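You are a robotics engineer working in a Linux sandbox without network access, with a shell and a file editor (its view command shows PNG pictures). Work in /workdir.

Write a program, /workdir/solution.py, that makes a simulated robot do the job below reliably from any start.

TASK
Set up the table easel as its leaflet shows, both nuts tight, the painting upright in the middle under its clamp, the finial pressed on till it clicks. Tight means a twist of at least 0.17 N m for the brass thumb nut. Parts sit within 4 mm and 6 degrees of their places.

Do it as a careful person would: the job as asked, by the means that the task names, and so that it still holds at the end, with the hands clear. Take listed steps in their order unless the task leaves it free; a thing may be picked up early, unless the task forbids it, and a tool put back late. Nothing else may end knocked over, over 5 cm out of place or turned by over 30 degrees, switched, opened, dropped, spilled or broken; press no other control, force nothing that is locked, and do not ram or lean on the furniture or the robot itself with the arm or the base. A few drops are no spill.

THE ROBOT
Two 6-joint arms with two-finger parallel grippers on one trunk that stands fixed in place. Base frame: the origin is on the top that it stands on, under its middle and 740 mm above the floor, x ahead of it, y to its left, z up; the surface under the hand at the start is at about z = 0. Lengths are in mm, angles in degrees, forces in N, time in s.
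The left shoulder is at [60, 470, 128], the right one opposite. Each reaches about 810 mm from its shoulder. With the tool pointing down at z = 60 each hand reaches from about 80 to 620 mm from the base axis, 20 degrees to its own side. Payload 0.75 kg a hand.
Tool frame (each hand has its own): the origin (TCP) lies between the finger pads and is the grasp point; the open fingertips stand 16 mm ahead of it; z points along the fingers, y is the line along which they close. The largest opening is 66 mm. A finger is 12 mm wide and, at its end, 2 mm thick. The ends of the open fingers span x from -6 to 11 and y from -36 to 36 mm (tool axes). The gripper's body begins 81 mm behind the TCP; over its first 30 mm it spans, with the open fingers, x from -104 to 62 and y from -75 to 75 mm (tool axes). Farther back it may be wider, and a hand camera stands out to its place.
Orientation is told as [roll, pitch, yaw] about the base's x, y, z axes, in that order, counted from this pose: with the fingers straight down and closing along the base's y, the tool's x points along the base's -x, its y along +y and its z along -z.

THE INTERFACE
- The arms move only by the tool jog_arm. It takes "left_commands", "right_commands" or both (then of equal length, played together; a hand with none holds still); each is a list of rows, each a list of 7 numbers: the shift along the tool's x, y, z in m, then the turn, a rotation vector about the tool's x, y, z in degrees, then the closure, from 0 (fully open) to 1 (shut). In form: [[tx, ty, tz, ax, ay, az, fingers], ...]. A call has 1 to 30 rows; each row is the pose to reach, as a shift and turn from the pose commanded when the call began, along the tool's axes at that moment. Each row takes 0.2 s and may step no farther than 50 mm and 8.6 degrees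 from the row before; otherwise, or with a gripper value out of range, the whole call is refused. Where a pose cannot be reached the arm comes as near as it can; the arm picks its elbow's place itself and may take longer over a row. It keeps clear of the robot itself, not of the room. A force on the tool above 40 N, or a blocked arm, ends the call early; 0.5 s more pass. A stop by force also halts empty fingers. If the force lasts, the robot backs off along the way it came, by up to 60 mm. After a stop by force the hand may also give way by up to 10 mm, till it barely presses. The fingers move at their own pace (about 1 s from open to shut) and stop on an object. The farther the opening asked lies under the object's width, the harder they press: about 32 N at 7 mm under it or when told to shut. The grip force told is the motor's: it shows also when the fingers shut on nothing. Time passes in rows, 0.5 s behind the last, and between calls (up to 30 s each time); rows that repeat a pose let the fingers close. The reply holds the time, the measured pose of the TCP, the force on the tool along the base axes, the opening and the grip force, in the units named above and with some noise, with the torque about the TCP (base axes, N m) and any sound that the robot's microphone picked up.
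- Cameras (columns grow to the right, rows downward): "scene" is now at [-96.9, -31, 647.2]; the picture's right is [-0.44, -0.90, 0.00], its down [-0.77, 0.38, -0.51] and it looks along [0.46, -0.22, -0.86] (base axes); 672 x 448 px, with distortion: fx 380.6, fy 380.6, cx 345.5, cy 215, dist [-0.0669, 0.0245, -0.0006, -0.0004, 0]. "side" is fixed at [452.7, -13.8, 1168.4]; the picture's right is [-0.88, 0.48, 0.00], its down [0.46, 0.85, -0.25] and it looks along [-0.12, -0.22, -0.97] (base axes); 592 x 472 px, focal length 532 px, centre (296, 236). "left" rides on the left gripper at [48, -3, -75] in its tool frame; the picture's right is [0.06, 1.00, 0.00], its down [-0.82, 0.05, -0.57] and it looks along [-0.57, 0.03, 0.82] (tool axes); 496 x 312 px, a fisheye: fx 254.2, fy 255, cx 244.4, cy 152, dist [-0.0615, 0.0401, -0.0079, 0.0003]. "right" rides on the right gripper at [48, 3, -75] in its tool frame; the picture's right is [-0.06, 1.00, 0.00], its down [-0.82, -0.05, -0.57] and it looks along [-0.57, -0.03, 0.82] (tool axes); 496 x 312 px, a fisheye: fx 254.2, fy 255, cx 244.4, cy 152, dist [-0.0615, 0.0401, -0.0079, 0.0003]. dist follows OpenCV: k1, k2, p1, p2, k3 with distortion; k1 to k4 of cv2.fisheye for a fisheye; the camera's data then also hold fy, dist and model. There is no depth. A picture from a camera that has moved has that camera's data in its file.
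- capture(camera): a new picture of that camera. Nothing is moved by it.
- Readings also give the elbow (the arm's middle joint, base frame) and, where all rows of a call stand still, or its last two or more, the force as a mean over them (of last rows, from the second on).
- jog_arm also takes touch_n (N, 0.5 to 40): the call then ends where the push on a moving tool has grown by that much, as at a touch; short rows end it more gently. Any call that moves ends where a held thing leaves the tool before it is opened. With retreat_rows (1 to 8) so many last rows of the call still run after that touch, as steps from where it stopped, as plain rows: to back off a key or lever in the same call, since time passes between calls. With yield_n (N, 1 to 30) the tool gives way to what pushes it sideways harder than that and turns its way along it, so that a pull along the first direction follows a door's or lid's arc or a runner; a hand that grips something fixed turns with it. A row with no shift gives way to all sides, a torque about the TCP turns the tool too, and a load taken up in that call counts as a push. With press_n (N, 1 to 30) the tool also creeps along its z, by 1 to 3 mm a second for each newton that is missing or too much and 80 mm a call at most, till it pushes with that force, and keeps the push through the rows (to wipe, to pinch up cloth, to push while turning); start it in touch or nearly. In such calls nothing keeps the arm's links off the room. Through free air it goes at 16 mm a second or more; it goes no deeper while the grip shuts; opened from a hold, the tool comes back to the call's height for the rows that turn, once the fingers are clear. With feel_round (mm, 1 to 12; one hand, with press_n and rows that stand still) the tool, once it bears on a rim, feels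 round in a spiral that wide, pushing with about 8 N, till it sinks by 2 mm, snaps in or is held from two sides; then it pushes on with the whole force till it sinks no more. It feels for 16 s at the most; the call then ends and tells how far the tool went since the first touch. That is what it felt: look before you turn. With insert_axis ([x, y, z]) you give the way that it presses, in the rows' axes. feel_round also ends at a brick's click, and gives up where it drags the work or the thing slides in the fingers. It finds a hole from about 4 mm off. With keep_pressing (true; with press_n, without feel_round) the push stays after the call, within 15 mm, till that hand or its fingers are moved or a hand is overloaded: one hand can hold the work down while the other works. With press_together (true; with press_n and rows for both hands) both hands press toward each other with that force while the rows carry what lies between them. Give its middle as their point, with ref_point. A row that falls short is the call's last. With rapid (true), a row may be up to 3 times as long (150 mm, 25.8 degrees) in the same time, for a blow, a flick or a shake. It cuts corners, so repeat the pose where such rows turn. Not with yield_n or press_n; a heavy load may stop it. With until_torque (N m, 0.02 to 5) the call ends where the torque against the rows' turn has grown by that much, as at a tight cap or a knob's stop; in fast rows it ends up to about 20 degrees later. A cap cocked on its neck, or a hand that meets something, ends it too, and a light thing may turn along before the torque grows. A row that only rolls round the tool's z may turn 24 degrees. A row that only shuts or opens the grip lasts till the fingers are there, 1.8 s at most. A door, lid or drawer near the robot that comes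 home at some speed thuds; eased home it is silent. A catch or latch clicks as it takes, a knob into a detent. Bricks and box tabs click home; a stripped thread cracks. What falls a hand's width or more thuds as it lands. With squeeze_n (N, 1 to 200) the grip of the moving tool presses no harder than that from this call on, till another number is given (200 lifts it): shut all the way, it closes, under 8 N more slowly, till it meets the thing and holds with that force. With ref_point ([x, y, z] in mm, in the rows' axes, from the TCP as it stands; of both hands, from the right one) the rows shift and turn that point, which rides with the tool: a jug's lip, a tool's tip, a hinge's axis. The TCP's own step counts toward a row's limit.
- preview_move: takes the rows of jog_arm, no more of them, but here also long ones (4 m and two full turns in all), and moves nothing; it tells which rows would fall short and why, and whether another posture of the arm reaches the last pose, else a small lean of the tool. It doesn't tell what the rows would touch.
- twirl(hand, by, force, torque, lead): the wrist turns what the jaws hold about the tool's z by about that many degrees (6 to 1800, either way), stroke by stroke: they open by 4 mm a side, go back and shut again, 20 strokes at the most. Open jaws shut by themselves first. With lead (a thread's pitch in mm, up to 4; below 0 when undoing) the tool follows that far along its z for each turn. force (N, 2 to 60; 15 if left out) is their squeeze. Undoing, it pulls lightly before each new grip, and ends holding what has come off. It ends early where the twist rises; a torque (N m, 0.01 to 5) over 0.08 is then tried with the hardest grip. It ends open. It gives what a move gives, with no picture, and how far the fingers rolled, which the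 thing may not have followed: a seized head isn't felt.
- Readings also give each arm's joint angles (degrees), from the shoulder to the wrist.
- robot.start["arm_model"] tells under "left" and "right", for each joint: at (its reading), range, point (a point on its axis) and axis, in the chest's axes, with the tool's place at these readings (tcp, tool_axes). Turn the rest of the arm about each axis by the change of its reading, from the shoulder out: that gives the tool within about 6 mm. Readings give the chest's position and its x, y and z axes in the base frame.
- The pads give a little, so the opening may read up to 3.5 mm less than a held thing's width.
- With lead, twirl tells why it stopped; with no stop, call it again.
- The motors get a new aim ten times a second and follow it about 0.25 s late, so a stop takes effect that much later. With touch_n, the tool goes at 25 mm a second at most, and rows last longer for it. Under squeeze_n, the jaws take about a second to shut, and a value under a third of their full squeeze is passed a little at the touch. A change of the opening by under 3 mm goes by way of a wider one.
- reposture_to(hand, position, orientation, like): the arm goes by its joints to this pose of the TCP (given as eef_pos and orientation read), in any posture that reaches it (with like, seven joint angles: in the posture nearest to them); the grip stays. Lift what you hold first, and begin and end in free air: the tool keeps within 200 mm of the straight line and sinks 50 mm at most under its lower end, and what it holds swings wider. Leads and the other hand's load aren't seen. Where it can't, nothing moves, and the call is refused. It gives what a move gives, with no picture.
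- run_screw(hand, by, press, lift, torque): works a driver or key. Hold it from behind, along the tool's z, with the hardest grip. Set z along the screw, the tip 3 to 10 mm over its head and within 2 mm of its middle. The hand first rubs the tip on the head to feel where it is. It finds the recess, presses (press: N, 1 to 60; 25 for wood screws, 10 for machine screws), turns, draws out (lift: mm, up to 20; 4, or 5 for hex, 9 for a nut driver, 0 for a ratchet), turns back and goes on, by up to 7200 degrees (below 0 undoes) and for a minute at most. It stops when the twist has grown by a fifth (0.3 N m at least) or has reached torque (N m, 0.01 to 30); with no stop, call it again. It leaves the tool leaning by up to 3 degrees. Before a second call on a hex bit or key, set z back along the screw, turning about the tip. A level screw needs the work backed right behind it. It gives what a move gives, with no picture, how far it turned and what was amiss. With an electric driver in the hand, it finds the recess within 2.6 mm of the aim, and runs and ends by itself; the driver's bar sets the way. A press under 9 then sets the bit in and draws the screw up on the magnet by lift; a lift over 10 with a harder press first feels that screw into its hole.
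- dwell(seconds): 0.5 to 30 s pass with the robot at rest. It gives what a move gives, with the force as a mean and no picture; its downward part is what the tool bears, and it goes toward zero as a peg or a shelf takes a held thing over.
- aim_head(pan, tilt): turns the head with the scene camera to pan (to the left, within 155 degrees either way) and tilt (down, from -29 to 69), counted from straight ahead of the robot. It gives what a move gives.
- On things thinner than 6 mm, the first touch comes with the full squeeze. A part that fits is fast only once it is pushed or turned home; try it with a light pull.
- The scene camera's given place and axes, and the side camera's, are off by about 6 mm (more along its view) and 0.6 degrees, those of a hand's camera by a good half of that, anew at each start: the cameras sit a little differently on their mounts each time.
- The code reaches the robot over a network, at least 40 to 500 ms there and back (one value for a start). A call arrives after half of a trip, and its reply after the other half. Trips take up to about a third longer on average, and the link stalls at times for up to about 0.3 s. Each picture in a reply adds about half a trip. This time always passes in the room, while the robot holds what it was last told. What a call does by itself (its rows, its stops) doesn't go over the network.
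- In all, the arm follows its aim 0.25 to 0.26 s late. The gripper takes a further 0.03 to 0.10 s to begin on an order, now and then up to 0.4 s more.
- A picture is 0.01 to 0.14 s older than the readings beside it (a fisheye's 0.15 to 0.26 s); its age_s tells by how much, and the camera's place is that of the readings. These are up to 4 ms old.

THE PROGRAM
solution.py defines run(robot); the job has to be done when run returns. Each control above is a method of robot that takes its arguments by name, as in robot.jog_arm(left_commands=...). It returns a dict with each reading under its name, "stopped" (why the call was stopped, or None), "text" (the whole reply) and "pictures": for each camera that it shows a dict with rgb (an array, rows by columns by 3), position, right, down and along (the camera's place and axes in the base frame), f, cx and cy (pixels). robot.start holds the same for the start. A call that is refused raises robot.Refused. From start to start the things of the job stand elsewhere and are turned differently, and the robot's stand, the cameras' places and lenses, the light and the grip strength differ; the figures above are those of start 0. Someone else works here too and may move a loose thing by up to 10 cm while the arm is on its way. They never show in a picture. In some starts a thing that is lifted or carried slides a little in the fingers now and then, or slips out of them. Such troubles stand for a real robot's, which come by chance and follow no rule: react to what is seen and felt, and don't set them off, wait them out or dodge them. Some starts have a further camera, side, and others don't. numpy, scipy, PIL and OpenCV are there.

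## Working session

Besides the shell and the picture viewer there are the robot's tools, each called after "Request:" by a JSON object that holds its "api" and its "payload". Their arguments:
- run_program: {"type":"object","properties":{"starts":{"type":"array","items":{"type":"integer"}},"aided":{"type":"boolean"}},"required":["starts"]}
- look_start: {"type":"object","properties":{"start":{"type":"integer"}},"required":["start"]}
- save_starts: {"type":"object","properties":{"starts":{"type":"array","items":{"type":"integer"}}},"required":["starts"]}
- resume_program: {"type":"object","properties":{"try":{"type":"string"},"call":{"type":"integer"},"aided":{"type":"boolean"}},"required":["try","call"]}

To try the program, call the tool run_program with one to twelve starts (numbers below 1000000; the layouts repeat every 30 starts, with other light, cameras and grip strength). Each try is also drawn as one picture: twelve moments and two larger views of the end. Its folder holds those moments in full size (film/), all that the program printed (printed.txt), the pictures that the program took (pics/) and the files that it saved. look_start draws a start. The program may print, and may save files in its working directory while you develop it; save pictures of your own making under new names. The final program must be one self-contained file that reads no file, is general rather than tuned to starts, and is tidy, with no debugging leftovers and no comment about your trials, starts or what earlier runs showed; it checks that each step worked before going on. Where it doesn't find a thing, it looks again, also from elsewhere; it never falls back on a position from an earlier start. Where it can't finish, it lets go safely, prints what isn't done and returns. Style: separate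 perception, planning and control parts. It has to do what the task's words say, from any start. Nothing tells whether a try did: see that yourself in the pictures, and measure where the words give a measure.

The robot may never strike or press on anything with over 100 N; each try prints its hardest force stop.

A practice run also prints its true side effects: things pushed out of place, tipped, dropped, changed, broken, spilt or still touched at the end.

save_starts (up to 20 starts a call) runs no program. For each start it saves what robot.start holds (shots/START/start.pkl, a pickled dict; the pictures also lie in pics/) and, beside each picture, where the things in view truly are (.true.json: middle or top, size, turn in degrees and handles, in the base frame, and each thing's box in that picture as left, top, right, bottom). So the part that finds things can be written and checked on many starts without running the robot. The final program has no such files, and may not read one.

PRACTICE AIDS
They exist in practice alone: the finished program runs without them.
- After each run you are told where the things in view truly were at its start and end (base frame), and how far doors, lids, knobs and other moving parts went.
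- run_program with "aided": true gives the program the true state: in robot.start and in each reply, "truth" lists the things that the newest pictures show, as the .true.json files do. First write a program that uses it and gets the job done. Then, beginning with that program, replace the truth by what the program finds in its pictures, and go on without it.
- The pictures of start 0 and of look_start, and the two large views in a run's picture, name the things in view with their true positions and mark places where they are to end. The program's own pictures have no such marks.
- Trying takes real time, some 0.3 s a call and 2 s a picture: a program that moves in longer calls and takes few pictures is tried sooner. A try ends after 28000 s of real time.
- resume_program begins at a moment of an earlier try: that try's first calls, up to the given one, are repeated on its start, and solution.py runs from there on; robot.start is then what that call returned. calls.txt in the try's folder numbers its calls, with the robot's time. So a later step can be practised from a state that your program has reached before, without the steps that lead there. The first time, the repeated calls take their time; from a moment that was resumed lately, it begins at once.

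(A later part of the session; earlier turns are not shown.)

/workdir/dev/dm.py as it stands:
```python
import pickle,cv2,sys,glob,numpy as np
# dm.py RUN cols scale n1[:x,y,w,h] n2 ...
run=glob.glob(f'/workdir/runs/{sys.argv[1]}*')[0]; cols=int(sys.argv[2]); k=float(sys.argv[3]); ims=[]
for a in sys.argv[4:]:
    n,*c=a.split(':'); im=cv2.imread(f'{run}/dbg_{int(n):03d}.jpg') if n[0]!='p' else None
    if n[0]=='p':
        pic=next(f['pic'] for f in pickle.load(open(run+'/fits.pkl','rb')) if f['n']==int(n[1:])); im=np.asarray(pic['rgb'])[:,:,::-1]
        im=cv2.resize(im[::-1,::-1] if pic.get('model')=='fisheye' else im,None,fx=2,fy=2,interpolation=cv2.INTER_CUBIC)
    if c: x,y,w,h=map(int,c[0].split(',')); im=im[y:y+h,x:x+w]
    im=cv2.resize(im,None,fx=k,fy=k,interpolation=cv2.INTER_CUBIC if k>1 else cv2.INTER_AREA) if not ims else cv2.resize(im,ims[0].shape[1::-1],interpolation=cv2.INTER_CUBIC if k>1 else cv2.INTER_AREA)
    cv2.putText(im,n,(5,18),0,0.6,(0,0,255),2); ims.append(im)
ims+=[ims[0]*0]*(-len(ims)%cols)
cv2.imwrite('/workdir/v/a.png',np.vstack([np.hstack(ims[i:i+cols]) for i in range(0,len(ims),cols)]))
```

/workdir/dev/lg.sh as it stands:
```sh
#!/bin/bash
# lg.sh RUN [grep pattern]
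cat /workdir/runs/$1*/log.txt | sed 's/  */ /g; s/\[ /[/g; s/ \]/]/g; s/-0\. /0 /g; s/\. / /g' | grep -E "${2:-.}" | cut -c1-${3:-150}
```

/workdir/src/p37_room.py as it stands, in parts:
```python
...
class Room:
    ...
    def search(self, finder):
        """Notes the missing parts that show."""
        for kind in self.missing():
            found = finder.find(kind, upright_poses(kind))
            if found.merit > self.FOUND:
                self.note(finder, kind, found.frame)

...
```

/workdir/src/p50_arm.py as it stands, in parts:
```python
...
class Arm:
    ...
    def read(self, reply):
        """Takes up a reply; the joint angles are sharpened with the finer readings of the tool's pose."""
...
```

Request:
{"api": "run_program", "payload": {"starts": [100,101,102,103,104,105,106,107,108,110,111,112]}}

```text
start 100: the program ran to its end; ended at 149 s after 70 calls; force stops 0; side effects: ez post0 is still touched; picture: runs/035_start100/film.png
truly, at the start (base frame, mm): easel base middle [333.0, -156.0, 28.0], turned -88.0 degrees; easel post middle [237.0, -355.0, 84.0], turned -83.0 degrees; square collar middle [455.0, -37.0, 11.0], turned -103.0 degrees; easel post middle [292.0, -348.0, 84.0], turned -83.0 degrees; square collar middle [355.0, 75.0, 11.0], turned -82.0 degrees; canvas ledge middle [113.0, -43.0, 8.0], turned -87.0 degrees; head rail middle [266.0, 72.0, 7.0], turned -120.0 degrees; easel mast middle [346.0, -342.0, 106.0], turned -83.0 degrees; tulip painting middle [520.0, 58.0, 83.0], turned -79.0 degrees; canvas clamp middle [375.0, 167.0, 10.0], turned -56.0 degrees; water dipper middle [441.0, -429.0, 19.0], turned -88.0 degrees; short round brush middle [143.0, -366.0, 70.0], turned -83.0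 degrees; short round brush middle [188.0, -360.0, 70.0], turned -83.0 degrees; brass thumb nut middle [236.0, -463.0, 7.0], turned -12.0 degrees; brass thumb nut middle [298.0, -475.0, 7.0], turned 13.0 degrees; wooden finial middle [426.0, -319.0, 11.0], turned 0.0 degrees
truly, at the end (base frame, mm): easel base middle [333.0, -156.0, 28.0], turned -88.0 degrees; easel post middle [369.0, -103.0, 116.0], turned 2.0 degrees; square collar middle [455.0, -37.0, 11.0], turned -103.0 degrees; easel post middle [292.0, -348.0, 84.0], turned -83.0 degrees; square collar middle [355.0, 75.0, 11.0], turned -82.0 degrees; canvas ledge middle [113.0, -43.0, 8.0], turned -87.0 degrees; head rail middle [266.0, 72.0, 7.0], turned -120.0 degrees; easel mast middle [346.0, -342.0, 106.0], turned -83.0 degrees; tulip painting middle [520.0, 58.0, 83.0], turned -79.0 degrees; canvas clamp middle [375.0, 167.0, 10.0], turned -56.0 degrees; water dipper middle [441.0, -429.0, 19.0], turned -88.0 degrees; short round brush middle [143.0, -366.0, 70.0], turned -83.0 degrees; short round brush middle [188.0, -360.0, 70.0], turned -83.0 degrees; brass thumb nut middle [236.0, -463.0, 7.0], turned -12.0 degrees; brass thumb nut middle [298.0, -475.0, 7.0], turned 13.0 degrees; wooden finial middle [426.0, -319.0, 11.0], turned 0.0 degrees
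cpu 45

start 101: the program ran to its end; ended at 523 s after 311 calls; force stops 0; side effects: none; picture: runs/035_start101/film.png
truly, at the start (base frame, mm): easel base middle [276.0, -219.0, 28.0], turned -85.0 degrees; easel post middle [322.0, -414.0, 84.0], turned -87.0 degrees; square collar middle [455.0, -163.0, 11.0], turned -102.0 degrees; easel post middle [377.0, -411.0, 84.0], turned -87.0 degrees; square collar middle [333.0, -67.0, 11.0], turned -103.0 degrees; canvas ledge middle [220.0, 39.0, 8.0], turned -105.0 degrees; head rail middle [318.0, 39.0, 7.0], turned -98.0 degrees; easel mast middle [432.0, -409.0, 106.0], turned -87.0 degrees; tulip painting middle [504.0, 23.0, 83.0], turned -108.0 degrees; canvas clamp middle [387.0, 106.0, 10.0], turned -108.0 degrees; water dipper middle [419.0, -539.0, 19.0], turned -118.0 degrees; short round brush middle [228.0, -419.0, 70.0], turned -87.0 degrees; short round brush middle [273.0, -417.0, 70.0], turned -87.0 degrees; brass thumb nut middle [201.0, -486.0, 7.0], turned 17.0 degrees; brass thumb nut middle [261.0, -513.0, 7.0], turned -32.0 degrees; wooden finial middle [329.0, -492.0, 11.0], turned 12.0 degrees
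truly, at the end (base frame, mm): easel base middle [276.0, -219.0, 28.0], turned -86.0 degrees; easel post middle [312.0, -267.0, 105.0], turned -86.0 degrees; square collar middle [304.0, -267.0, 63.0], turned -176.0 degrees; easel post middle [303.0, -167.0, 105.0], turned -87.0 degrees; square collar middle [296.0, -168.0, 63.0], turned -176.0 degrees; canvas ledge middle [293.0, -218.0, 83.0], turned -85.0 degrees; head rail middle [319.0, -216.0, 162.0], turned -84.0 degrees; easel mast middle [432.0, -409.0, 106.0], turned -87.0 degrees; tulip painting middle [504.0, 23.0, 83.0], turned -108.0 degrees; canvas clamp middle [387.0, 106.0, 10.0], turned -108.0 degrees; water dipper middle [419.0, -539.0, 19.0], turned -118.0 degrees; short round brush middle [228.0, -419.0, 70.0], turned -87.0 degrees; short round brush middle [273.0, -417.0, 70.0], turned -87.0 degrees; brass thumb nut middle [208.0, -540.0, 7.0], turned 15.0 degrees; brass thumb nut middle [316.0, -166.0, 176.0], turned 86.0 degrees; wooden finial middle [329.0, -492.0, 11.0], turned 12.0 degrees
cpu 92

start 102: the program ran to its end; ended at 790 s after 442 calls; force stops 0; side effects: none; picture: runs/035_start102/film.png
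truly, at the start (base frame, mm): easel base middle [294.0, -222.0, 28.0], turned -93.0 degrees; easel post middle [309.0, -401.0, 84.0], turned -90.0 degrees; square collar middle [394.0, -73.0, 11.0], turned -86.0 degrees; easel post middle [364.0, -401.0, 84.0], turned -90.0 degrees; square collar middle [508.0, -103.0, 11.0], turned -96.0 degrees; canvas ledge middle [144.0, 6.0, 8.0], turned -68.0 degrees; head rail middle [263.0, 0.0, 7.0], turned -123.0 degrees; easel mast middle [419.0, -401.0, 106.0], turned -90.0 degrees; tulip painting middle [575.0, -71.0, 83.0], turned -101.0 degrees; canvas clamp middle [453.0, 38.0, 10.0], turned -80.0 degrees; water dipper middle [401.0, -478.0, 19.0], turned -104.0 degrees; short round brush middle [214.0, -401.0, 70.0], turned -90.0 degrees; short round brush middle [259.0, -401.0, 70.0], turned -90.0 degrees; brass thumb nut middle [148.0, -364.0, 7.0], turned 34.0 degrees; brass thumb nut middle [218.0, -474.0, 7.0], turned 34.0 degrees; wooden finial middle [324.0, -465.0, 11.0], turned 6.0 degrees
truly, at the end (base frame, mm): easel base middle [294.0, -222.0, 28.0], turned -93.0 degrees; easel post middle [324.0, -273.0, 105.0], turned -93.0 degrees; square collar middle [316.0, -273.0, 63.0], turned 177.0 degrees; easel post middle [329.0, -174.0, 105.0], turned -4.0 degrees; square collar middle [321.0, -173.0, 63.0], turned -93.0 degrees; canvas ledge middle [311.0, -223.0, 83.0], turned -93.0 degrees; head rail middle [338.0, -224.0, 162.0], turned -93.0 degrees; easel mast middle [419.0, -401.0, 106.0], turned -90.0 degrees; tulip painting middle [575.0, -71.0, 83.0], turned -101.0 degrees; canvas clamp middle [453.0, 38.0, 10.0], turned -80.0 degrees; water dipper middle [401.0, -478.0, 19.0], turned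 -104.0 degrees; short round brush middle [214.0, -401.0, 70.0], turned -90.0 degrees; short round brush middle [259.0, -401.0, 70.0], turned -90.0 degrees; brass thumb nut middle [342.0, -174.0, 176.0], turned 23.0 degrees; brass thumb nut middle [218.0, -474.0, 7.0], turned 34.0 degrees; wooden finial middle [324.0, -465.0, 11.0], turned 6.0 degrees
cpu 121

start 103: the program ran to its end; ended at 251 s after 110 calls; force stops 0; side effects: none; picture: runs/035_start103/film.png
truly, at the start (base frame, mm): easel base middle [260.0, -155.0, 28.0], turned -88.0 degrees; easel post middle [256.0, -345.0, 84.0], turned -96.0 degrees; square collar middle [378.0, -108.0, 11.0], turned -88.0 degrees; easel post middle [311.0, -350.0, 84.0], turned -96.0 degrees; square collar middle [380.0, -16.0, 11.0], turned -81.0 degrees; canvas ledge middle [200.0, 92.0, 8.0], turned -59.0 degrees; head rail middle [301.0, 78.0, 7.0], turned -96.0 degrees; easel mast middle [366.0, -355.0, 106.0], turned -96.0 degrees; tulip painting middle [456.0, -42.0, 83.0], turned -109.0 degrees; canvas clamp middle [434.0, 115.0, 10.0], turned -122.0 degrees; water dipper middle [399.0, -453.0, 19.0], turned -105.0 degrees; short round brush middle [162.0, -335.0, 70.0], turned -96.0 degrees; short round brush middle [207.0, -340.0, 70.0], turned -96.0 degrees; brass thumb nut middle [176.0, -465.0, 7.0], turned -30.0 degrees; brass thumb nut middle [248.0, -461.0, 7.0], turned -17.0 degrees; wooden finial middle [440.0, -319.0, 11.0], turned -16.0 degrees
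truly, at the end (base frame, mm): easel base middle [260.0, -155.0, 28.0], turned -88.0 degrees; easel post middle [291.0, -104.0, 105.0], turned -178.0 degrees; square collar middle [378.0, -108.0, 11.0], turned -88.0 degrees; easel post middle [294.0, -204.0, 105.0], turned 2.0 degrees; square collar middle [284.0, -104.0, 63.0], turned -88.0 degrees; canvas ledge middle [200.0, 92.0, 8.0], turned -59.0 degrees; head rail middle [301.0, 78.0, 7.0], turned -96.0 degrees; easel mast middle [366.0, -355.0, 106.0], turned -96.0 degrees; tulip painting middle [456.0, -42.0, 83.0], turned -109.0 degrees; canvas clamp middle [434.0, 115.0, 10.0], turned -122.0 degrees; water dipper middle [399.0, -453.0, 19.0], turned -105.0 degrees; short round brush middle [162.0, -335.0, 70.0], turned -96.0 degrees; short round brush middle [207.0, -340.0, 70.0], turned -96.0 degrees; brass thumb nut middle [176.0, -465.0, 7.0], turned -30.0 degrees; brass thumb nut middle [248.0, -461.0, 7.0], turned -17.0 degrees; wooden finial middle [440.0, -319.0, 11.0], turned -16.0 degrees
cpu 53

start 104: the program ran to its end; ended at 686 s after 419 calls; force stops 0; side effects: ez nut1 is still touched; picture: runs/035_start104/film.png
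truly, at the start (base frame, mm): easel base middle [245.0, -168.0, 28.0], turned -83.0 degrees; easel post middle [271.0, -350.0, 84.0], turned -96.0 degrees; square collar middle [378.0, -13.0, 11.0], turned -97.0 degrees; easel post middle [326.0, -356.0, 84.0], turned -96.0 degrees; square collar middle [316.0, 32.0, 11.0], turned -87.0 degrees; canvas ledge middle [176.0, 51.0, 8.0], turned -82.0 degrees; head rail middle [261.0, 41.0, 7.0], turned -98.0 degrees; easel mast middle [380.0, -362.0, 106.0], turned -96.0 degrees; tulip painting middle [464.0, 108.0, 83.0], turned -105.0 degrees; canvas clamp middle [327.0, 149.0, 10.0], turned -95.0 degrees; water dipper middle [472.0, -395.0, 19.0], turned -63.0 degrees; short round brush middle [177.0, -340.0, 70.0], turned -96.0 degrees; short round brush middle [221.0, -345.0, 70.0], turned -96.0 degrees; brass thumb nut middle [284.0, -489.0, 7.0], turned -22.0 degrees; brass thumb nut middle [303.0, -439.0, 7.0], turned 15.0 degrees; wooden finial middle [367.0, -457.0, 11.0], turned 11.0 degrees
truly, at the end (base frame, mm): easel base middle [236.0, -170.0, 28.0], turned -80.0 degrees; easel post middle [260.0, -116.0, 105.0], turned -170.0 degrees; square collar middle [252.0, -117.0, 63.0], turned -80.0 degrees; easel post middle [277.0, -214.0, 105.0], turned 10.0 degrees; square collar middle [269.0, -215.0, 63.0], turned -80.0 degrees; canvas ledge middle [253.0, -167.0, 83.0], turned -80.0 degrees; head rail middle [279.0, -163.0, 162.0], turned -81.0 degrees; easel mast middle [380.0, -362.0, 106.0], turned -96.0 degrees; tulip painting middle [464.0, 108.0, 83.0], turned -105.0 degrees; canvas clamp middle [327.0, 149.0, 10.0], turned -95.0 degrees; water dipper middle [472.0, -395.0, 19.0], turned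 -63.0 degrees; short round brush middle [177.0, -340.0, 70.0], turned -96.0 degrees; short round brush middle [221.0, -345.0, 70.0], turned -96.0 degrees; brass thumb nut middle [284.0, -489.0, 7.0], turned -22.0 degrees; brass thumb nut middle [273.0, -113.0, 176.0], turned -5.0 degrees; wooden finial middle [367.0, -457.0, 11.0], turned 11.0 degrees
cpu 93

start 105: the program ran to its end; ended at 579 s after 370 calls; force stops 0; side effects: ez rail is still touched; picture: runs/035_start105/film.png
truly, at the start (base frame, mm): easel base middle [286.0, -227.0, 28.0], turned -95.0 degrees; easel post middle [294.0, -408.0, 84.0], turned -90.0 degrees; square collar middle [387.0, -56.0, 11.0], turned -86.0 degrees; easel post middle [349.0, -408.0, 84.0], turned -90.0 degrees; square collar middle [354.0, 23.0, 11.0], turned -97.0 degrees; canvas ledge middle [166.0, 7.0, 8.0], turned -122.0 degrees; head rail middle [285.0, 22.0, 7.0], turned -84.0 degrees; easel mast middle [404.0, -408.0, 106.0], turned -90.0 degrees; tulip painting middle [455.0, -102.0, 83.0], turned -98.0 degrees; canvas clamp middle [383.0, 117.0, 10.0], turned -55.0 degrees; water dipper middle [406.0, -546.0, 19.0], turned -57.0 degrees; short round brush middle [199.0, -408.0, 70.0], turned -90.0 degrees; short round brush middle [244.0, -408.0, 70.0], turned -90.0 degrees; brass thumb nut middle [206.0, -523.0, 7.0], turned -13.0 degrees; brass thumb nut middle [251.0, -475.0, 7.0], turned 8.0 degrees; wooden finial middle [338.0, -488.0, 11.0], turned 6.0 degrees
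truly, at the end (base frame, mm): easel base middle [290.0, -229.0, 28.0], turned -97.0 degrees; easel post middle [316.0, -281.0, 105.0], turned -97.0 degrees; square collar middle [308.0, -281.0, 63.0], turned -97.0 degrees; easel post middle [329.0, -181.0, 106.0], turned -97.0 degrees; square collar middle [321.0, -181.0, 63.0], turned -97.0 degrees; canvas ledge middle [307.0, -230.0, 83.0], turned -97.0 degrees; head rail middle [339.0, -229.0, 180.0], turned -93.0 degrees; easel mast middle [404.0, -408.0, 106.0], turned -90.0 degrees; tulip painting middle [455.0, -102.0, 83.0], turned -98.0 degrees; canvas clamp middle [383.0, 117.0, 10.0], turned -55.0 degrees; water dipper middle [406.0, -546.0, 19.0], turned -57.0 degrees; short round brush middle [199.0, -408.0, 70.0], turned -90.0 degrees; short round brush middle [244.0, -408.0, 70.0], turned -90.0 degrees; brass thumb nut middle [206.0, -523.0, 7.0], turned -13.0 degrees; brass thumb nut middle [251.0, -475.0, 7.0], turned 8.0 degrees; wooden finial middle [338.0, -488.0, 11.0], turned 6.0 degrees
cpu 92

start 106: the program ran to its end; ended at 611 s after 325 calls; force stops 0; side effects: none; picture: runs/035_start106/film.png
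truly, at the start (base frame, mm): easel base middle [269.0, -169.0, 28.0], turned -92.0 degrees; easel post middle [268.0, -351.0, 84.0], turned -91.0 degrees; square collar middle [437.0, -48.0, 11.0], turned -118.0 degrees; easel post middle [323.0, -352.0, 84.0], turned -91.0 degrees; square collar middle [401.0, 20.0, 11.0], turned -58.0 degrees; canvas ledge middle [181.0, 71.0, 8.0], turned -79.0 degrees; head rail middle [310.0, 53.0, 7.0], turned -100.0 degrees; easel mast middle [378.0, -353.0, 106.0], turned -91.0 degrees; tulip painting middle [469.0, 58.0, 83.0], turned -97.0 degrees; canvas clamp middle [380.0, 156.0, 10.0], turned -74.0 degrees; water dipper middle [313.0, -497.0, 19.0], turned -67.0 degrees; short round brush middle [173.0, -349.0, 70.0], turned -91.0 degrees; short round brush middle [218.0, -350.0, 70.0], turned -91.0 degrees; brass thumb nut middle [186.0, -451.0, 7.0], turned 10.0 degrees; brass thumb nut middle [292.0, -439.0, 7.0], turned 3.0 degrees; wooden finial middle [411.0, -418.0, 11.0], turned 28.0 degrees
truly, at the end (base frame, mm): easel base middle [269.0, -169.0, 28.0], turned -92.0 degrees; easel post middle [303.0, -121.0, 105.0], turned 178.0 degrees; square collar middle [291.0, -220.0, 63.0], turned 177.0 degrees; easel post middle [299.0, -220.0, 105.0], turned -2.0 degrees; square collar middle [295.0, -120.0, 63.0], turned -93.0 degrees; canvas ledge middle [286.0, -170.0, 83.0], turned -92.0 degrees; head rail middle [312.0, -171.0, 162.0], turned -93.0 degrees; easel mast middle [378.0, -353.0, 106.0], turned -91.0 degrees; tulip painting middle [469.0, 58.0, 83.0], turned -97.0 degrees; canvas clamp middle [380.0, 156.0, 10.0], turned -74.0 degrees; water dipper middle [313.0, -497.0, 19.0], turned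 -67.0 degrees; short round brush middle [173.0, -349.0, 70.0], turned -91.0 degrees; short round brush middle [218.0, -350.0, 70.0], turned -91.0 degrees; brass thumb nut middle [186.0, -451.0, 7.0], turned 10.0 degrees; brass thumb nut middle [317.0, -121.0, 176.0], turned 129.0 degrees; wooden finial middle [411.0, -418.0, 11.0], turned 28.0 degrees
cpu 89

start 107: the program ran to its end; ended at 984 s after 581 calls; force stops 0; side effects: none; picture: runs/035_start107/film.png
truly, at the start (base frame, mm): easel base middle [275.0, -161.0, 28.0], turned -93.0 degrees; easel post middle [220.0, -359.0, 84.0], turned -88.0 degrees; square collar middle [371.0, 7.0, 11.0], turned -89.0 degrees; easel post middle [275.0, -357.0, 84.0], turned -88.0 degrees; square collar middle [426.0, -54.0, 11.0], turned -59.0 degrees; canvas ledge middle [119.0, -28.0, 8.0], turned -86.0 degrees; head rail middle [283.0, 45.0, 7.0], turned -119.0 degrees; easel mast middle [330.0, -356.0, 106.0], turned -88.0 degrees; tulip painting middle [464.0, 71.0, 83.0], turned -103.0 degrees; canvas clamp middle [273.0, 155.0, 10.0], turned -66.0 degrees; water dipper middle [424.0, -369.0, 19.0], turned -117.0 degrees; short round brush middle [125.0, -362.0, 70.0], turned -88.0 degrees; short round brush middle [170.0, -361.0, 70.0], turned -88.0 degrees; brass thumb nut middle [286.0, -474.0, 7.0], turned 2.0 degrees; brass thumb nut middle [185.0, -431.0, 7.0], turned -31.0 degrees; wooden finial middle [347.0, -434.0, 11.0], turned -28.0 degrees
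truly, at the end (base frame, mm): easel base middle [275.0, -162.0, 28.0], turned -94.0 degrees; easel post middle [304.0, -214.0, 105.0], turned 176.0 degrees; square collar middle [303.0, -114.0, 63.0], turned -94.0 degrees; easel post middle [311.0, -115.0, 105.0], turned -3.0 degrees; square collar middle [297.0, -214.0, 63.0], turned 176.0 degrees; canvas ledge middle [293.0, -164.0, 83.0], turned -94.0 degrees; head rail middle [319.0, -166.0, 162.0], turned -94.0 degrees; easel mast middle [322.0, -166.0, 177.0], turned -94.0 degrees; tulip painting middle [464.0, 71.0, 83.0], turned -103.0 degrees; canvas clamp middle [273.0, 155.0, 10.0], turned -66.0 degrees; water dipper middle [424.0, -369.0, 19.0], turned -117.0 degrees; short round brush middle [124.0, -362.0, 70.0], turned -89.0 degrees; short round brush middle [169.0, -361.0, 70.0], turned -89.0 degrees; brass thumb nut middle [325.0, -116.0, 176.0], turned 28.0 degrees; brass thumb nut middle [318.0, -215.0, 176.0], turned 80.0 degrees; wooden finial middle [347.0, -434.0, 11.0], turned -28.0 degrees
cpu 138

start 108: the program ran to its end; ended at 592 s after 331 calls; force stops 0; side effects: ez rail is still touched; picture: runs/035_start108/film.png
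truly, at the start (base frame, mm): easel base middle [329.0, -213.0, 28.0], turned -92.0 degrees; easel post middle [302.0, -410.0, 84.0], turned -89.0 degrees; square collar middle [465.0, -83.0, 11.0], turned -66.0 degrees; easel post middle [357.0, -409.0, 84.0], turned -89.0 degrees; square collar middle [416.0, 20.0, 11.0], turned -62.0 degrees; canvas ledge middle [188.0, 0.0, 8.0], turned -99.0 degrees; head rail middle [287.0, 3.0, 7.0], turned -88.0 degrees; easel mast middle [412.0, -408.0, 106.0], turned -89.0 degrees; tulip painting middle [566.0, -22.0, 83.0], turned -61.0 degrees; canvas clamp middle [437.0, 107.0, 10.0], turned -55.0 degrees; water dipper middle [387.0, -545.0, 19.0], turned -119.0 degrees; short round brush middle [207.0, -411.0, 70.0], turned -89.0 degrees; short round brush middle [252.0, -410.0, 70.0], turned -89.0 degrees; brass thumb nut middle [189.0, -489.0, 7.0], turned -15.0 degrees; brass thumb nut middle [235.0, -506.0, 7.0], turned 25.0 degrees; wooden finial middle [435.0, -481.0, 11.0], turned -23.0 degrees
truly, at the end (base frame, mm): easel base middle [329.0, -214.0, 28.0], turned -92.0 degrees; easel post middle [360.0, -265.0, 105.0], turned -92.0 degrees; square collar middle [356.0, -165.0, 63.0], turned -92.0 degrees; easel post middle [364.0, -165.0, 105.0], turned -92.0 degrees; square collar middle [353.0, -264.0, 63.0], turned -92.0 degrees; canvas ledge middle [347.0, -215.0, 83.0], turned -92.0 degrees; head rail middle [378.0, -216.0, 185.0], turned -91.0 degrees; easel mast middle [412.0, -408.0, 106.0], turned -89.0 degrees; tulip painting middle [566.0, -22.0, 83.0], turned -61.0 degrees; canvas clamp middle [437.0, 107.0, 10.0], turned -55.0 degrees; water dipper middle [387.0, -545.0, 19.0], turned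 -119.0 degrees; short round brush middle [207.0, -411.0, 70.0], turned -89.0 degrees; short round brush middle [252.0, -410.0, 70.0], turned -89.0 degrees; brass thumb nut middle [189.0, -489.0, 7.0], turned -15.0 degrees; brass thumb nut middle [235.0, -506.0, 7.0], turned 25.0 degrees; wooden finial middle [435.0, -481.0, 11.0], turned -23.0 degrees
cpu 98

start 110: the program ran to its end; ended at 316 s after 158 calls; force stops 0; side effects: none; picture: runs/035_start110/film.png
truly, at the start (base frame, mm): easel base middle [334.0, -218.0, 28.0], turned -99.0 degrees; easel post middle [324.0, -405.0, 84.0], turned -89.0 degrees; square collar middle [362.0, -54.0, 11.0], turned -92.0 degrees; easel post middle [379.0, -404.0, 84.0], turned -89.0 degrees; square collar middle [391.0, -12.0, 11.0], turned -87.0 degrees; canvas ledge middle [112.0, -8.0, 8.0], turned -90.0 degrees; head rail middle [311.0, 5.0, 7.0], turned -85.0 degrees; easel mast middle [434.0, -403.0, 106.0], turned -89.0 degrees; tulip painting middle [466.0, -21.0, 83.0], turned -92.0 degrees; canvas clamp middle [359.0, 120.0, 10.0], turned -107.0 degrees; water dipper middle [357.0, -540.0, 19.0], turned -76.0 degrees; short round brush middle [229.0, -407.0, 70.0], turned -89.0 degrees; short round brush middle [274.0, -406.0, 70.0], turned -89.0 degrees; brass thumb nut middle [124.0, -350.0, 7.0], turned -8.0 degrees; brass thumb nut middle [280.0, -508.0, 7.0], turned -16.0 degrees; wooden finial middle [376.0, -481.0, 11.0], turned -33.0 degrees
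truly, at the end (base frame, mm): easel base middle [334.0, -218.0, 28.0], turned -99.0 degrees; easel post middle [358.0, -272.0, 105.0], turned -99.0 degrees; square collar middle [367.0, -172.0, 63.0], turned -99.0 degrees; easel post middle [374.0, -173.0, 105.0], turned -9.0 degrees; square collar middle [350.0, -271.0, 63.0], turned -99.0 degrees; canvas ledge middle [112.0, -8.0, 8.0], turned -90.0 degrees; head rail middle [311.0, 5.0, 7.0], turned -85.0 degrees; easel mast middle [434.0, -403.0, 106.0], turned -89.0 degrees; tulip painting middle [466.0, -21.0, 83.0], turned -92.0 degrees; canvas clamp middle [359.0, 120.0, 10.0], turned -107.0 degrees; water dipper middle [357.0, -540.0, 19.0], turned -76.0 degrees; short round brush middle [229.0, -407.0, 70.0], turned -89.0 degrees; short round brush middle [274.0, -406.0, 70.0], turned -89.0 degrees; brass thumb nut middle [124.0, -350.0, 7.0], turned -8.0 degrees; brass thumb nut middle [280.0, -508.0, 7.0], turned -16.0 degrees; wooden finial middle [376.0, -481.0, 11.0], turned -33.0 degrees
cpu 62

start 111: the program ran to its end; ended at 719 s after 419 calls; force stops 0; side effects: none; picture: runs/035_start111/film.png
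truly, at the start (base frame, mm): easel base middle [257.0, -223.0, 28.0], turned -97.0 degrees; easel post middle [325.0, -396.0, 84.0], turned -89.0 degrees; square collar middle [374.0, -59.0, 11.0], turned -99.0 degrees; easel post middle [380.0, -395.0, 84.0], turned -89.0 degrees; square collar middle [327.0, 13.0, 11.0], turned -105.0 degrees; canvas ledge middle [188.0, 31.0, 8.0], turned -79.0 degrees; head rail middle [270.0, 33.0, 7.0], turned -95.0 degrees; easel mast middle [435.0, -395.0, 106.0], turned -89.0 degrees; tulip painting middle [473.0, 25.0, 83.0], turned -101.0 degrees; canvas clamp middle [345.0, 107.0, 10.0], turned -114.0 degrees; water dipper middle [411.0, -499.0, 19.0], turned -71.0 degrees; short round brush middle [230.0, -397.0, 70.0], turned -89.0 degrees; short round brush middle [275.0, -396.0, 70.0], turned -89.0 degrees; brass thumb nut middle [196.0, -483.0, 7.0], turned 35.0 degrees; brass thumb nut middle [277.0, -481.0, 7.0], turned 17.0 degrees; wooden finial middle [334.0, -495.0, 11.0], turned -28.0 degrees
truly, at the end (base frame, mm): easel base middle [257.0, -223.0, 28.0], turned -97.0 degrees; easel post middle [283.0, -277.0, 105.0], turned -97.0 degrees; square collar middle [288.0, -177.0, 63.0], turned 172.0 degrees; easel post middle [295.0, -177.0, 105.0], turned -8.0 degrees; square collar middle [275.0, -276.0, 63.0], turned 173.0 degrees; canvas ledge middle [274.0, -225.0, 83.0], turned -97.0 degrees; head rail middle [300.0, -228.0, 162.0], turned -97.0 degrees; easel mast middle [435.0, -395.0, 106.0], turned -89.0 degrees; tulip painting middle [473.0, 25.0, 83.0], turned -101.0 degrees; canvas clamp middle [345.0, 107.0, 10.0], turned -114.0 degrees; water dipper middle [411.0, -499.0, 19.0], turned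 -71.0 degrees; short round brush middle [230.0, -397.0, 70.0], turned -89.0 degrees; short round brush middle [275.0, -396.0, 70.0], turned -89.0 degrees; brass thumb nut middle [196.0, -483.0, 7.0], turned 35.0 degrees; brass thumb nut middle [308.0, -179.0, 176.0], turned 134.0 degrees; wooden finial middle [334.0, -495.0, 11.0], turned -28.0 degrees
cpu 116

start 112: the program ran to its end; ended at 252 s after 117 calls; force stops 0; side effects: none; picture: runs/035_start112/film.png
truly, at the start (base frame, mm): easel base middle [301.0, -219.0, 28.0], turned -75.0 degrees; easel post middle [361.0, -415.0, 84.0], turned -88.0 degrees; square collar middle [478.0, -93.0, 11.0], turned -59.0 degrees; easel post middle [416.0, -414.0, 84.0], turned -88.0 degrees; square collar middle [368.0, -25.0, 11.0], turned -59.0 degrees; canvas ledge middle [230.0, 9.0, 8.0], turned -87.0 degrees; head rail middle [307.0, 50.0, 7.0], turned -86.0 degrees; easel mast middle [471.0, -412.0, 106.0], turned -88.0 degrees; tulip painting middle [489.0, 15.0, 83.0], turned -84.0 degrees; canvas clamp middle [380.0, 106.0, 10.0], turned -65.0 degrees; water dipper middle [392.0, -553.0, 19.0], turned -59.0 degrees; short round brush middle [266.0, -418.0, 70.0], turned -88.0 degrees; short round brush middle [311.0, -417.0, 70.0], turned -88.0 degrees; brass thumb nut middle [196.0, -395.0, 7.0], turned -7.0 degrees; brass thumb nut middle [249.0, -526.0, 7.0], turned -23.0 degrees; wooden finial middle [403.0, -488.0, 11.0], turned 9.0 degrees
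truly, at the end (base frame, mm): easel base middle [301.0, -219.0, 28.0], turned -75.0 degrees; easel post middle [346.0, -259.0, 105.0], turned -165.0 degrees; square collar middle [478.0, -93.0, 11.0], turned -59.0 degrees; easel post middle [319.0, -163.0, 105.0], turned -75.0 degrees; square collar middle [312.0, -165.0, 63.0], turned -164.0 degrees; canvas ledge middle [230.0, 9.0, 8.0], turned -87.0 degrees; head rail middle [307.0, 50.0, 7.0], turned -86.0 degrees; easel mast middle [471.0, -412.0, 106.0], turned -88.0 degrees; tulip painting middle [489.0, 15.0, 83.0], turned -84.0 degrees; canvas clamp middle [380.0, 106.0, 10.0], turned -65.0 degrees; water dipper middle [392.0, -553.0, 19.0], turned -59.0 degrees; short round brush middle [266.0, -418.0, 70.0], turned -88.0 degrees; short round brush middle [311.0, -417.0, 70.0], turned -88.0 degrees; brass thumb nut middle [196.0, -395.0, 7.0], turned -7.0 degrees; brass thumb nut middle [249.0, -526.0, 7.0], turned -23.0 degrees; wooden finial middle [403.0, -488.0, 11.0], turned 9.0 degrees
cpu 57
```

```bash
cd /workdir; cat > dev/sm.py <<'EOF'
import sys,glob,re
for d in sorted(glob.glob(f'/workdir/runs/{sys.argv[1]}*')):
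    try: L=open(d+'/log.txt').read().split('\n')
    except OSError: print(d,'no log'); continue
    ev=[]; step='prep'; pecks=0
    def close():
        if pecks>2: ev.append(f'{step}:pecks{pecks}')
    for l in L:
        m=re.match(r'\[(\d+) (\d+)s\] (.*)',l); n,t,x=m.groups() if m else ('','',l)
        if x.startswith('STEP'): close(); step=x.split()[1]; pecks=0
        elif 'push -4.0' in x: pecks+=1
        elif 'SLIPPED' in x: ev.append(f'{step}:slip@{n}')
        elif 'SEATED' in x and float(x.split()[-1])>2.3: ev.append(f'{step}:high{x.split()[-1]}')
        elif 'relay' in x or (' work' in x and 'left' in x): ev.append(f'{step}:'+'left'*('left' in x)+'relay'*('relay' in x))
        elif 'reply' in x and re.search('stop|left the|short|thud|crack',x) and 'twist' not in x and 'torque' not in x: ev.append(f'{step}@{n}:'+x.split('reply')[1][8:70])
        elif 'SETBACK' in x: ev.append(f'{step}@{n}:'+x[8:60].upper())
        elif re.match(r'\w*(lib\.)?\w*(Setback|Error|Interrupted|Refused)',x): ev.append(f'{step}:END '+x[:80])
        elif x.startswith('missing') and x!="missing [] rough []": ev.append(x.replace("'",'').replace('missing [] ',''))
    close()
    print(d.split('start')[-1],'; '.join(ev))
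EOF
python3 dev/sm.py 035
```

```text
100 rough [leaflet]; 0:slip@53; 0:END lib.Setback: the part has slid in the fingers instead of going in
101 rough [stand]; 7:relay; 7:END lib.Setback: the part isn't where it was seen
102 rough [stand]; 5:slip@245; 5:slip@271; 5:slip@312; 5:pecks20; 6:relay; 6:pecks3; 7:relay; 7:END lib.Setback: the part isn't where it was seen
103 rough [stand, leaflet]; 3:END lib.Setback: no grasp was found
104 rough [leaflet]; 4:pecks4; 5:slip@243; 5:pecks8; 6@405: stopped in row 3 (right hand): the held thing left the tool; ; 6:END lib.Setback: the nut has left its stud
105 5:slip@219; 5:slip@234; 5:slip@253; 5:slip@270; 5@271: right hand out of reach, approached as far as the arm can: ro; 5@277: right hand out of reach, approached as far as the arm can: ro; 5@279: right hand out of reach, approached as far as the arm can: ro; 5:slip@290; 5:slip@312; 5:slip@329; 5:slip@347; 5@354: right hand out of reach, approached as far as the arm can: ro; 5:slip@359; 5@362: right hand out of reach, approached as far as the arm can: ro; 5@364: right hand out of reach, approached as far as the arm can: ro; 5@365: right hand out of reach, approached as far as the arm can: ro; 5@367: right hand out of reach, approached as far as the arm can: ro; 5:END lib.Setback: the part wasn't seen in the fingers; 5:pecks22
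106 rough [clamp]; 3:slip@143; 3:slip@160; 7@325: the right upper arm leant on something, up to 26 N / stops so; 7@:d"]); 7:END lib.Interrupted: stopped in row 12 (right hand): the arm was blocked; the comman
107 4:pecks3; 5:slip@226; 5:pecks10; 6:pecks9; 7:relay; 8:pecks8; 9:left; 9:END lib.Setback: the part isn't where it was seen
108 rough [stand]; 5:END lib.Setback: the part doesn't go in; 5:pecks25
110 rough [leaflet]; 4:END lib.Setback: no grasp was found
111 rough [leaflet]; 5:slip@230; 5:slip@248; 5:slip@265; 5:slip@291; 5:slip@317; 5:pecks25; 7@418: right hand out of reach, approached as far as the arm can: ro; 7:END lib.Setback: the fingers met something on their way down
112 rough [leaflet]; 3:END lib.Setback: the part isn't where it was seen
```

```bash
cd /workdir; dev/lg.sh 035_start108 . 110 | sed -n '/STEP 5/,$p' | grep -v 'fit base' | head -48
```

```text
[181 353s] STEP 5 head rail
[181 353s] work [283.2 7.2 -0.3] right cost 0.54 tilt -0.0 w 26.6 
[183 358s] fit head rail 0.92/164 [0.6 -0.9 -0.4 0 0.1 -0.1]
[183 358s] confirm head rail True colour 0.97 [284 8.] 92
[186 360s] fit head rail 0.86/159 [0 0 0.3 0 0 -0.]
[186 360s] confirm head rail True colour 0.94 [284 8.] 92
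[190 366s] picked 25.7 q [65 42 66 0 72 -27.]
[195 377s] fit head rail 0.90/155 [-0.2 0.1 -0.3 1 0.3 0.2]
[195 377s] fit post 0.94/32 [0 0 0 0 0.1 -0.1]
[195 377s] fit post 0.84/76 [0 -0.2 -0.1 -0.4 1.1 -0.4]
[196 381s] brought; release 0.0 q [36 15 74 6 98 -51.]
[198 385s] push -4.0 -> [0.8 0.1 -2.4] F [-2 -1 -1.]
[199 387s] push -6.5 -> [1.6 0.1 -4.9] F [-3 -2 -3.]
[200 387s] fit head rail 0.84/141 [-0.1 0 0.1 -0.2 0 -0.1]
[202 391s] push -4.0 -> [-0.8 0.1 1.3] F [2 2 5.]
[203 393s] push 4.0 -> [0.6 0.4 5.7] F [-2 -1 -1.]
[204 393s] fit head rail 0.85/142 [0 -0.1 -0.1 -0.2 0.4 0.]
[204 393s] fit post 0.81/13 [-0.1 0.2 0 0 0 0.]
[204 393s] fit post 0.00/0 [0 0 0 0 0 0.]
[207 399s] push -4.0 -> [-0.4 -0.1 -0.7] F [5 4 7.]
[208 401s] push 4.0 -> [1 -0.4 5.1] F [-2 -1 -2.]
[209 401s] fit head rail 0.86/145 [-0.5 0 0.1 0.1 2.7 -0.1]
[209 401s] fit post 0.00/0 [0 0 0 0 0 0.]
[209 401s] fit post 0.00/0 [0 0 0 0 0 0.]
[213 408s] push -4.0 -> [-0.9 0.7 0.7] F [5 3 6.]
[214 410s] push 4.0 -> [1 0 4.3] F [-2 -1 -2.]
[215 410s] fit head rail 0.86/143 [-0.1 0 0.1 0.2 0.7 -0.]
[215 410s] fit post 0.75/15 [0 0.3 0 -0.1 0 0.]
[215 410s] fit post 0.00/0 [0 0 0 0 0 0.]
[219 417s] push -4.0 -> [-1.2 0.7 1.2] F [4 4 7.]
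[220 419s] push 4.0 -> [0.4 0.7 5.5] F [-2 -1 -2.]
[221 419s] fit head rail 0.85/142 [-0.1 0 0.1 -0.1 0.3 0.]
[221 419s] fit post 0.64/14 [0 -0.5 0 0.1 0 -0.]
[221 419s] fit post 0.00/0 [0 0 0 0 0 0.]
[225 426s] push -4.0 -> [-0.6 0.6 1.] F [2 1 4.]
[226 428s] push 4.0 -> [0.2 0.6 5.3] F [0 0 -0.]
[227 428s] fit head rail 0.85/142 [-0.2 0 0.2 0.1 0.4 0.]
[227 428s] fit post 0.65/13 [0 -0.2 0 0 0 -0.]
[227 428s] fit post 0.00/0 [0 0 0 0 0 0.]
[231 436s] push -4.0 -> [-1.1 0 0.5] F [3 2 6.]
[232 437s] push 4.0 -> [0.9 0.9 3.7] F [0 0 0.]
[233 437s] fit head rail 0.86/144 [-0.2 0 0.1 -0.1 1.2 -0.]
[233 437s] fit post 0.68/15 [0.1 0 0 0 0 -0.]
[233 437s] fit post 0.00/0 [0 0 0 0 0 0.]
[235 442s] push -4.0 -> [-1 0.9 1.2] F [3 2 6.]
[236 444s] push 4.0 -> [0.9 1.2 4.7] F [-3 -3 -2.]
[237 444s] fit head rail 0.87/146 [-0.1 -0.1 0.1 -0.3 0.2 -0.]
[237 444s] fit post 0.75/18 [0 -0.2 0 0 0 -0.]
```

```bash
cd /workdir; python3 dev/dm.py 035_start108 2 0.7 195 200 204 221
```

```text
(no output)
```

View /workdir/v/a.png

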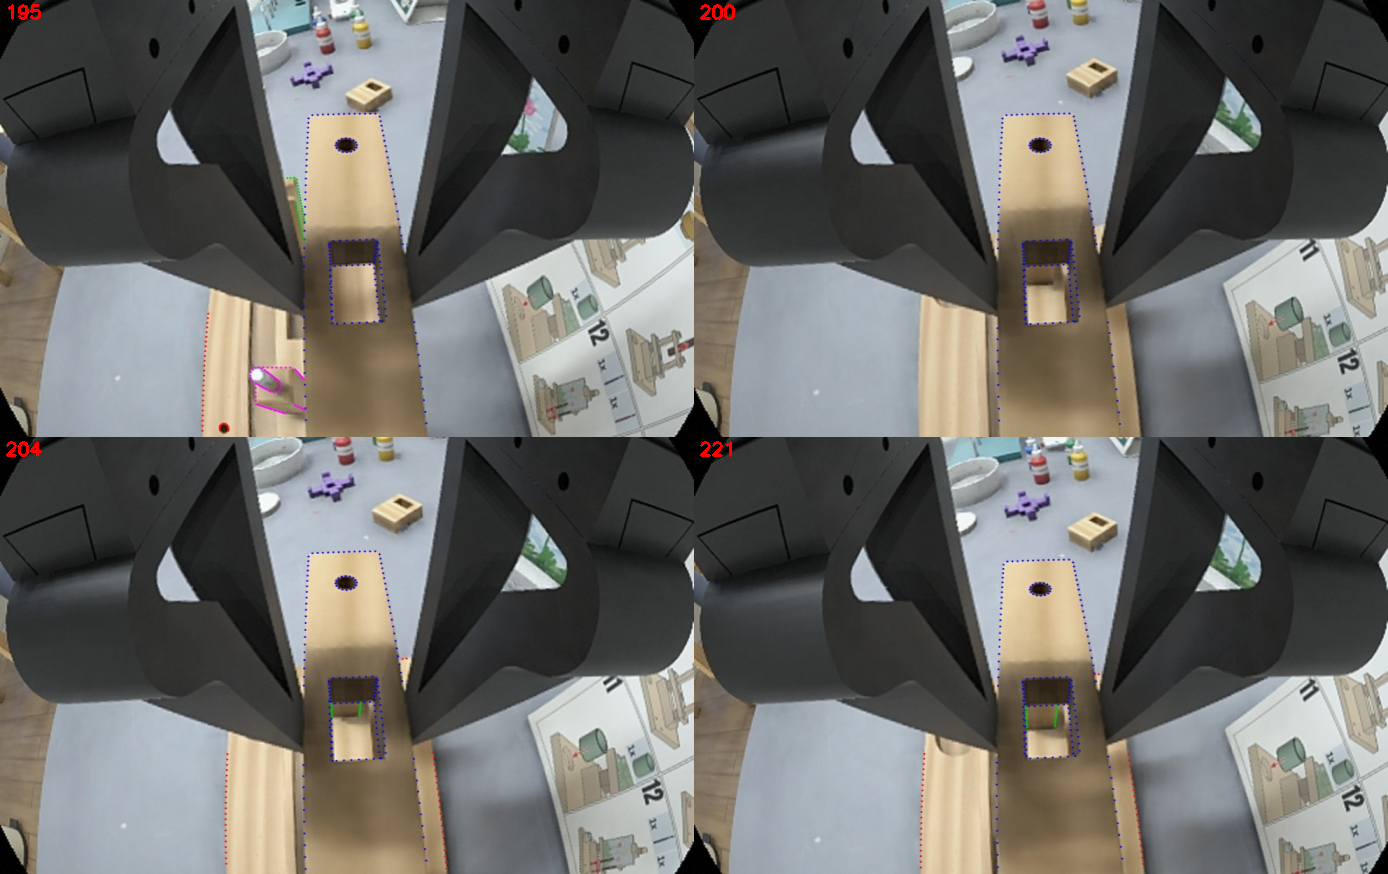

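```bash
cd /workdir; cat > dev/gt.py <<'EOF'
import sys,glob,re
for d in sorted(glob.glob(f'/workdir/runs/{sys.argv[1]}*')):
    L=open(d+'/log.txt').read().split('\n'); on=False; out=[]; n=0; br=False
    for l in L:
        l=re.sub(r' +',' ',l).replace('[ ','[').replace('-0. ','0 ').replace('. ',' ')
        if 'STEP' in l: on=l.split()[3]==sys.argv[2]
        if not on: continue
        if 'brought' in l: br=True; out.append('q6=%s'%l.split()[-1].strip('.]'))
        if 'fit post' in l and not br: out.append(l.split('post ')[1])
        if 'push -4.0' in l: n+=1
        if 'push -6.5' in l: out.append('IN%d%s'%(n,l.split('->')[1].split('F')[0])); n=0
    if out: print(d[-3:],*out,'left %d'%n if n else '')
EOF
python3 dev/gt.py 035 5; python3 dev/gt.py 035 4 | cut -c1-220
```

```text
Traceback (most recent call last):
  File "/workdir/dev/gt.py", line 6, in <module>
    if 'STEP' in l: on=l.split()[3]==sys.argv[2]
                       ~~~~~~~~~^^^
IndexError: list index out of range
Traceback (most recent call last):
  File "/workdir/dev/gt.py", line 6, in <module>
    if 'STEP' in l: on=l.split()[3]==sys.argv[2]
                       ~~~~~~~~~^^^
IndexError: list index out of range
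```

```bash
cd /workdir; sed -i "s/if 'STEP' in l:/if '] STEP' in l:/" dev/gt.py; python3 dev/gt.py 035 5; python3 dev/gt.py 035 4 | cut -c1-220
```

```text
101 0.00/0 [0 0 0 0 0 0.] 0.82/56 [0 0 0 -0.3 -0.1 0.3] q6=-61 IN1 [-0.4 0 -8.2]  IN1 [-0.1 0.3 -6.8]  
102 0.96/22 [-0.2 -0.2 -0.1 0.4 -0.2 0.2] 0.78/70 [0.6 -0.4 -0.1 -0.1 1.1 -0.3] q6=-50 IN1 [0.4 -0.7 -4.5]  IN19 [-0.7 -0.2 -6.8]  
104 0.84/16 [0.3 -0.1 0.1 0.3 0.3 0.1] 0.64/66 [-0.5 -0.1 -0.1 0.1 0.1 -0.1] q6=-47 IN2 [0.4 0.4 -4.7]  IN2 [1.5 -0.7 -8.1]  IN4 [0.1 -0.4 -5.2]  
105 1.00/15 [-0.1 0 0 0.2 -0.7 0.1] 0.85/89 [-0.1 -0.1 0 0 -1 -0.1] q6=-48 IN2 [0.6 -1.8 -3.6]  IN1 [-0.2 -1.6 -3.1]  IN3 [0.2 -1.3 -3.5]  IN2 [0.3 -0.2 -3.4]  IN1 [-0.3 0.2 -6 ]  IN1 [0.1 -1.3 -4.5]  IN1 [-1.7 -0.7 -5 ]  IN1 [-0.5 -3.2 -8.3]  IN1 [0.1 -3.3 -7.4]  IN1 [1.3 -2.1 -6.8]  IN1 [0.6 -2.2 -6 ]  IN6 [0.6 -1.3 -5.5]  IN1 [2.7 -7.4 -26.4]  
106 0.91/10 [0 0 0 0.1 -0.3 0 ] 0.91/70 [-0.1 0 0 0.1 0.3 0.4] q6=-49 IN1 [-0.3 -0.9 -8 ]  IN1 [-0.5 0.9 -5.6]  
107 0.00/0 [0 0 0 0 0 0.] 0.85/101 [0.3 -0.1 0 0.1 0 0.5] q6=-41 IN1 [0.6 -0.3 -5.1]  IN1 [-0.3 0.2 -4.3]  IN1 [-1.1 0.1 -3.6]  IN1 [-0.9 -0.1 -7.9]  IN5 [-1.2 1 -3 ]  IN1 [0.4 1.2 -4.5]  
108 0.94/32 [0 0 0 0 0.1 -0.1] 0.84/76 [0 -0.2 -0.1 -0.4 1.1 -0.4] q6=-51 IN1 [1.6 0.1 -4.9]  left 24
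111 0.46/12 [0.1 -0.4 -0.2 0.8 0.4 -0.2] 0.77/72 [1 -0.5 -0.2 -0.4 0.6 0.1] q6=-45 IN3 [0.5 -0.6 -6.9]  IN2 [-0.6 0.7 -3.6]  IN20 [-0.2 -0.2 -6.4]  
101 0.78/7 [0 0.3 0.1 -0.8 0.1 0 ] 0.93/26 [0.2 -0.4 -0.1 1 -0.2 0.3] q6=-53 IN1 [0.7 0.5 -5.3]  IN1 [0.4 0.4 -7.8]  
102 0.00/0 [0 0 0 0 0 0.] 0.83/34 [0.3 0.1 0 -0.4 -0.2 0.1] q6=-49 IN1 [1 0.4 -6.5]  IN1 [0.5 0.1 -4.9]  
104 0.00/0 [0 0 0 0 0 0.] 0.82/28 [0.1 -0.6 0 -0.3 0.1 0.2] q6=-47 IN1 [0.3 0.7 -6.8]  IN3 [0.5 0 -6.1]  
105 0.00/0 [0 0 0 0 0 0.] 0.83/38 [0.4 0.1 0 -0.4 -0.1 0 ] q6=-47 IN1 [0.1 -0.1 -6.2]  IN1 [0.2 0.3 -7.2]  
106 0.88/7 [0 0 0 -0.1 -0.1 0 ] 0.80/43 [0.2 -0.7 0 -0.8 0.7 0.2] q6=-41 IN1 [0.2 0.4 -8 ]  IN1 [0 0 -6.1]  
107 0.00/0 [0 0 0 0 0 0.] 0.89/41 [-0.1 0.2 0 0.3 -0.1 0.2] q6=-40 IN2 [0.7 0.7 -6.8]  IN1 [-1.2 0.6 -6.7]  
108 0.75/6 [0.1 -0.1 -0.1 0.2 0.2 0 ] 0.00/0 [0 0 0 0 0 0.] q6=-50 IN1 [-0.2 -1 -5.6]  IN1 [0.8 0.1 -5.6]  
111 0.00/0 [0 0 0 0 0 0.] 0.85/28 [0.2 0 0 -0.2 -0.2 0.2] q6=-43 IN1 [0 0.2 -7.1]  IN1 [0.2 -0.7 -6.3]  
```

```bash
cd /workdir; for s in 101 102 107 112; do echo == $s; dev/lg.sh 035_start$s '^\[' 110 | grep -vE 'Traceback' | tail -n $([ $s = 101 ] && echo 12 || echo 4); done; echo; dev/lg.sh 035_start100 '^\[' 110 | sed -n '/picked/,$p' | grep -v 'fit base' | head -20
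```

```text
== 101
[300 503s] twist 0.32 123.17
[301 504s] twist 0.06 122.77
[306 511s] fit base 0.93/112 [-0.1 0.4 -0.2 0 0 -0.]
[306 511s] fit nut 0.86/57 [0 0.2 -0.7 0.4 0.1 -0.]
[306 511s] SEATED -0.72
[306 511s] == checkpoint 7
[306 511s] STEP 7 right nut
[306 511s] work [203.6 -482.8 -0.1] right cost 4.51 tilt 28.0 w 23.5 relay
[308 519s] fit nut 0.85/64 [1 -0.7 -0.3 0 0 0.]
[308 519s] confirm nut True colour 0.98 [205 -484.] 0
[311 523s] fit nut 0.00/0 [-0.2 -0.1 0 0 0 -0.]
[311 523s] confirm nut False colour 0.00 [205 -484.] 0
== 102
[440 781s] STEP 7 right nut
[440 781s] work [218.2 -473.7 -0.1] right cost 4.71 tilt 40.0 w 23.5 relay
[442 790s] fit nut 0.85/70 [-0.4 0 -0.2 0 0 0.]
[442 790s] confirm nut False colour 0.03 [218 -474.] 0
== 107
[579 979s] fit base 0.78/185 [-0.3 -0.5 -1 -0.1 0 -0.1]
[579 979s] calibrated [0.1 -1.2 1.6 -1.3 -1.3 -0.4] [-0.3 4 -1.3 -0.1 0.2 0.3] [270.7 -157.1 -0.2] -92.91
[581 984s] fit painting 0.75/160 [11 9.5 0.2 -0.3 -0.1 -0.2]
[581 984s] confirm painting False colour 0.31 [451 81.] -102
== 112
[114 241s] STEP 3 right collar
[114 241s] work [480.1 -98.9 -0.] right cost 7.26 tilt 15.0 w 26 
[117 251s] fit collar 0.78/107 [-1.2 0.4 0 0 0 1.9]
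[117 251s] confirm collar False colour 0.25 [480 -99.] 29

[37 101s] picked 14.8 q [56 -4 125 -24 91 -33.]
[41 111s] fit post 0.85/71 [14.4 1.6 -1.8 0.6 -6.5 0.4]
[42 114s] brought; release 0.0 q [57 13 85 -21 69 -119.]
[45 118s] push -4.0 -> [3.2 -0.1 -0.4] F [2 -1 2.]
[46 119s] push 4.0 -> [-0.1 -1.3 3.1] F [-2 -3 -2.]
[47 119s] fit post 0.82/97 [-17.1 -1.6 -1.4 -0.7 7.9 -0.2]
[51 126s] push -4.0 -> [0.4 -0.1 -6.2] F [0 -1 -1.]
[52 127s] push -6.5 -> [0.3 0.5 -7.] F [2 3 -0.]
[53 127s] fit post 0.81/59 [18.5 1.4 -1.1 0.7 -8 0.1]
[53 127s] SLIPPED [15.9 1 -2.6 0.4 -6.9 0.2]
[54 130s] push 6.93 -> [3.6 -0.8 10.8] F [0 -2 2.]
[56 132s] fit post 0.75/62 [-8.3 0.4 0.7 0.3 2.8 0.1]
[57 134s] push 2.25 -> [-0.1 1.8 10.] F [1 3 6.]
[58 135s] push 13.05 -> [-1.5 0.2 10.2] F [-2 -2 -4.]
[59 135s] fit post 0.85/67 [7 0.4 1 0.1 -2.6 -0.3]
[60 138s] push 1.97 -> [4.8 0.1 10.] F [1 -2 5.]
[62 139s] fit post 0.78/71 [-8.4 0.2 0.3 0.2 3.1 0.3]
[63 142s] push 1.06 -> [0.9 2.4 9.2] F [1 2 3.]
[64 143s] push 12.18 -> [-1.4 1.1 9.1] F [-3 -3 -5.]
[65 143s] fit post 0.79/67 [8.1 0 1.2 -0.1 -3 0.1]
```

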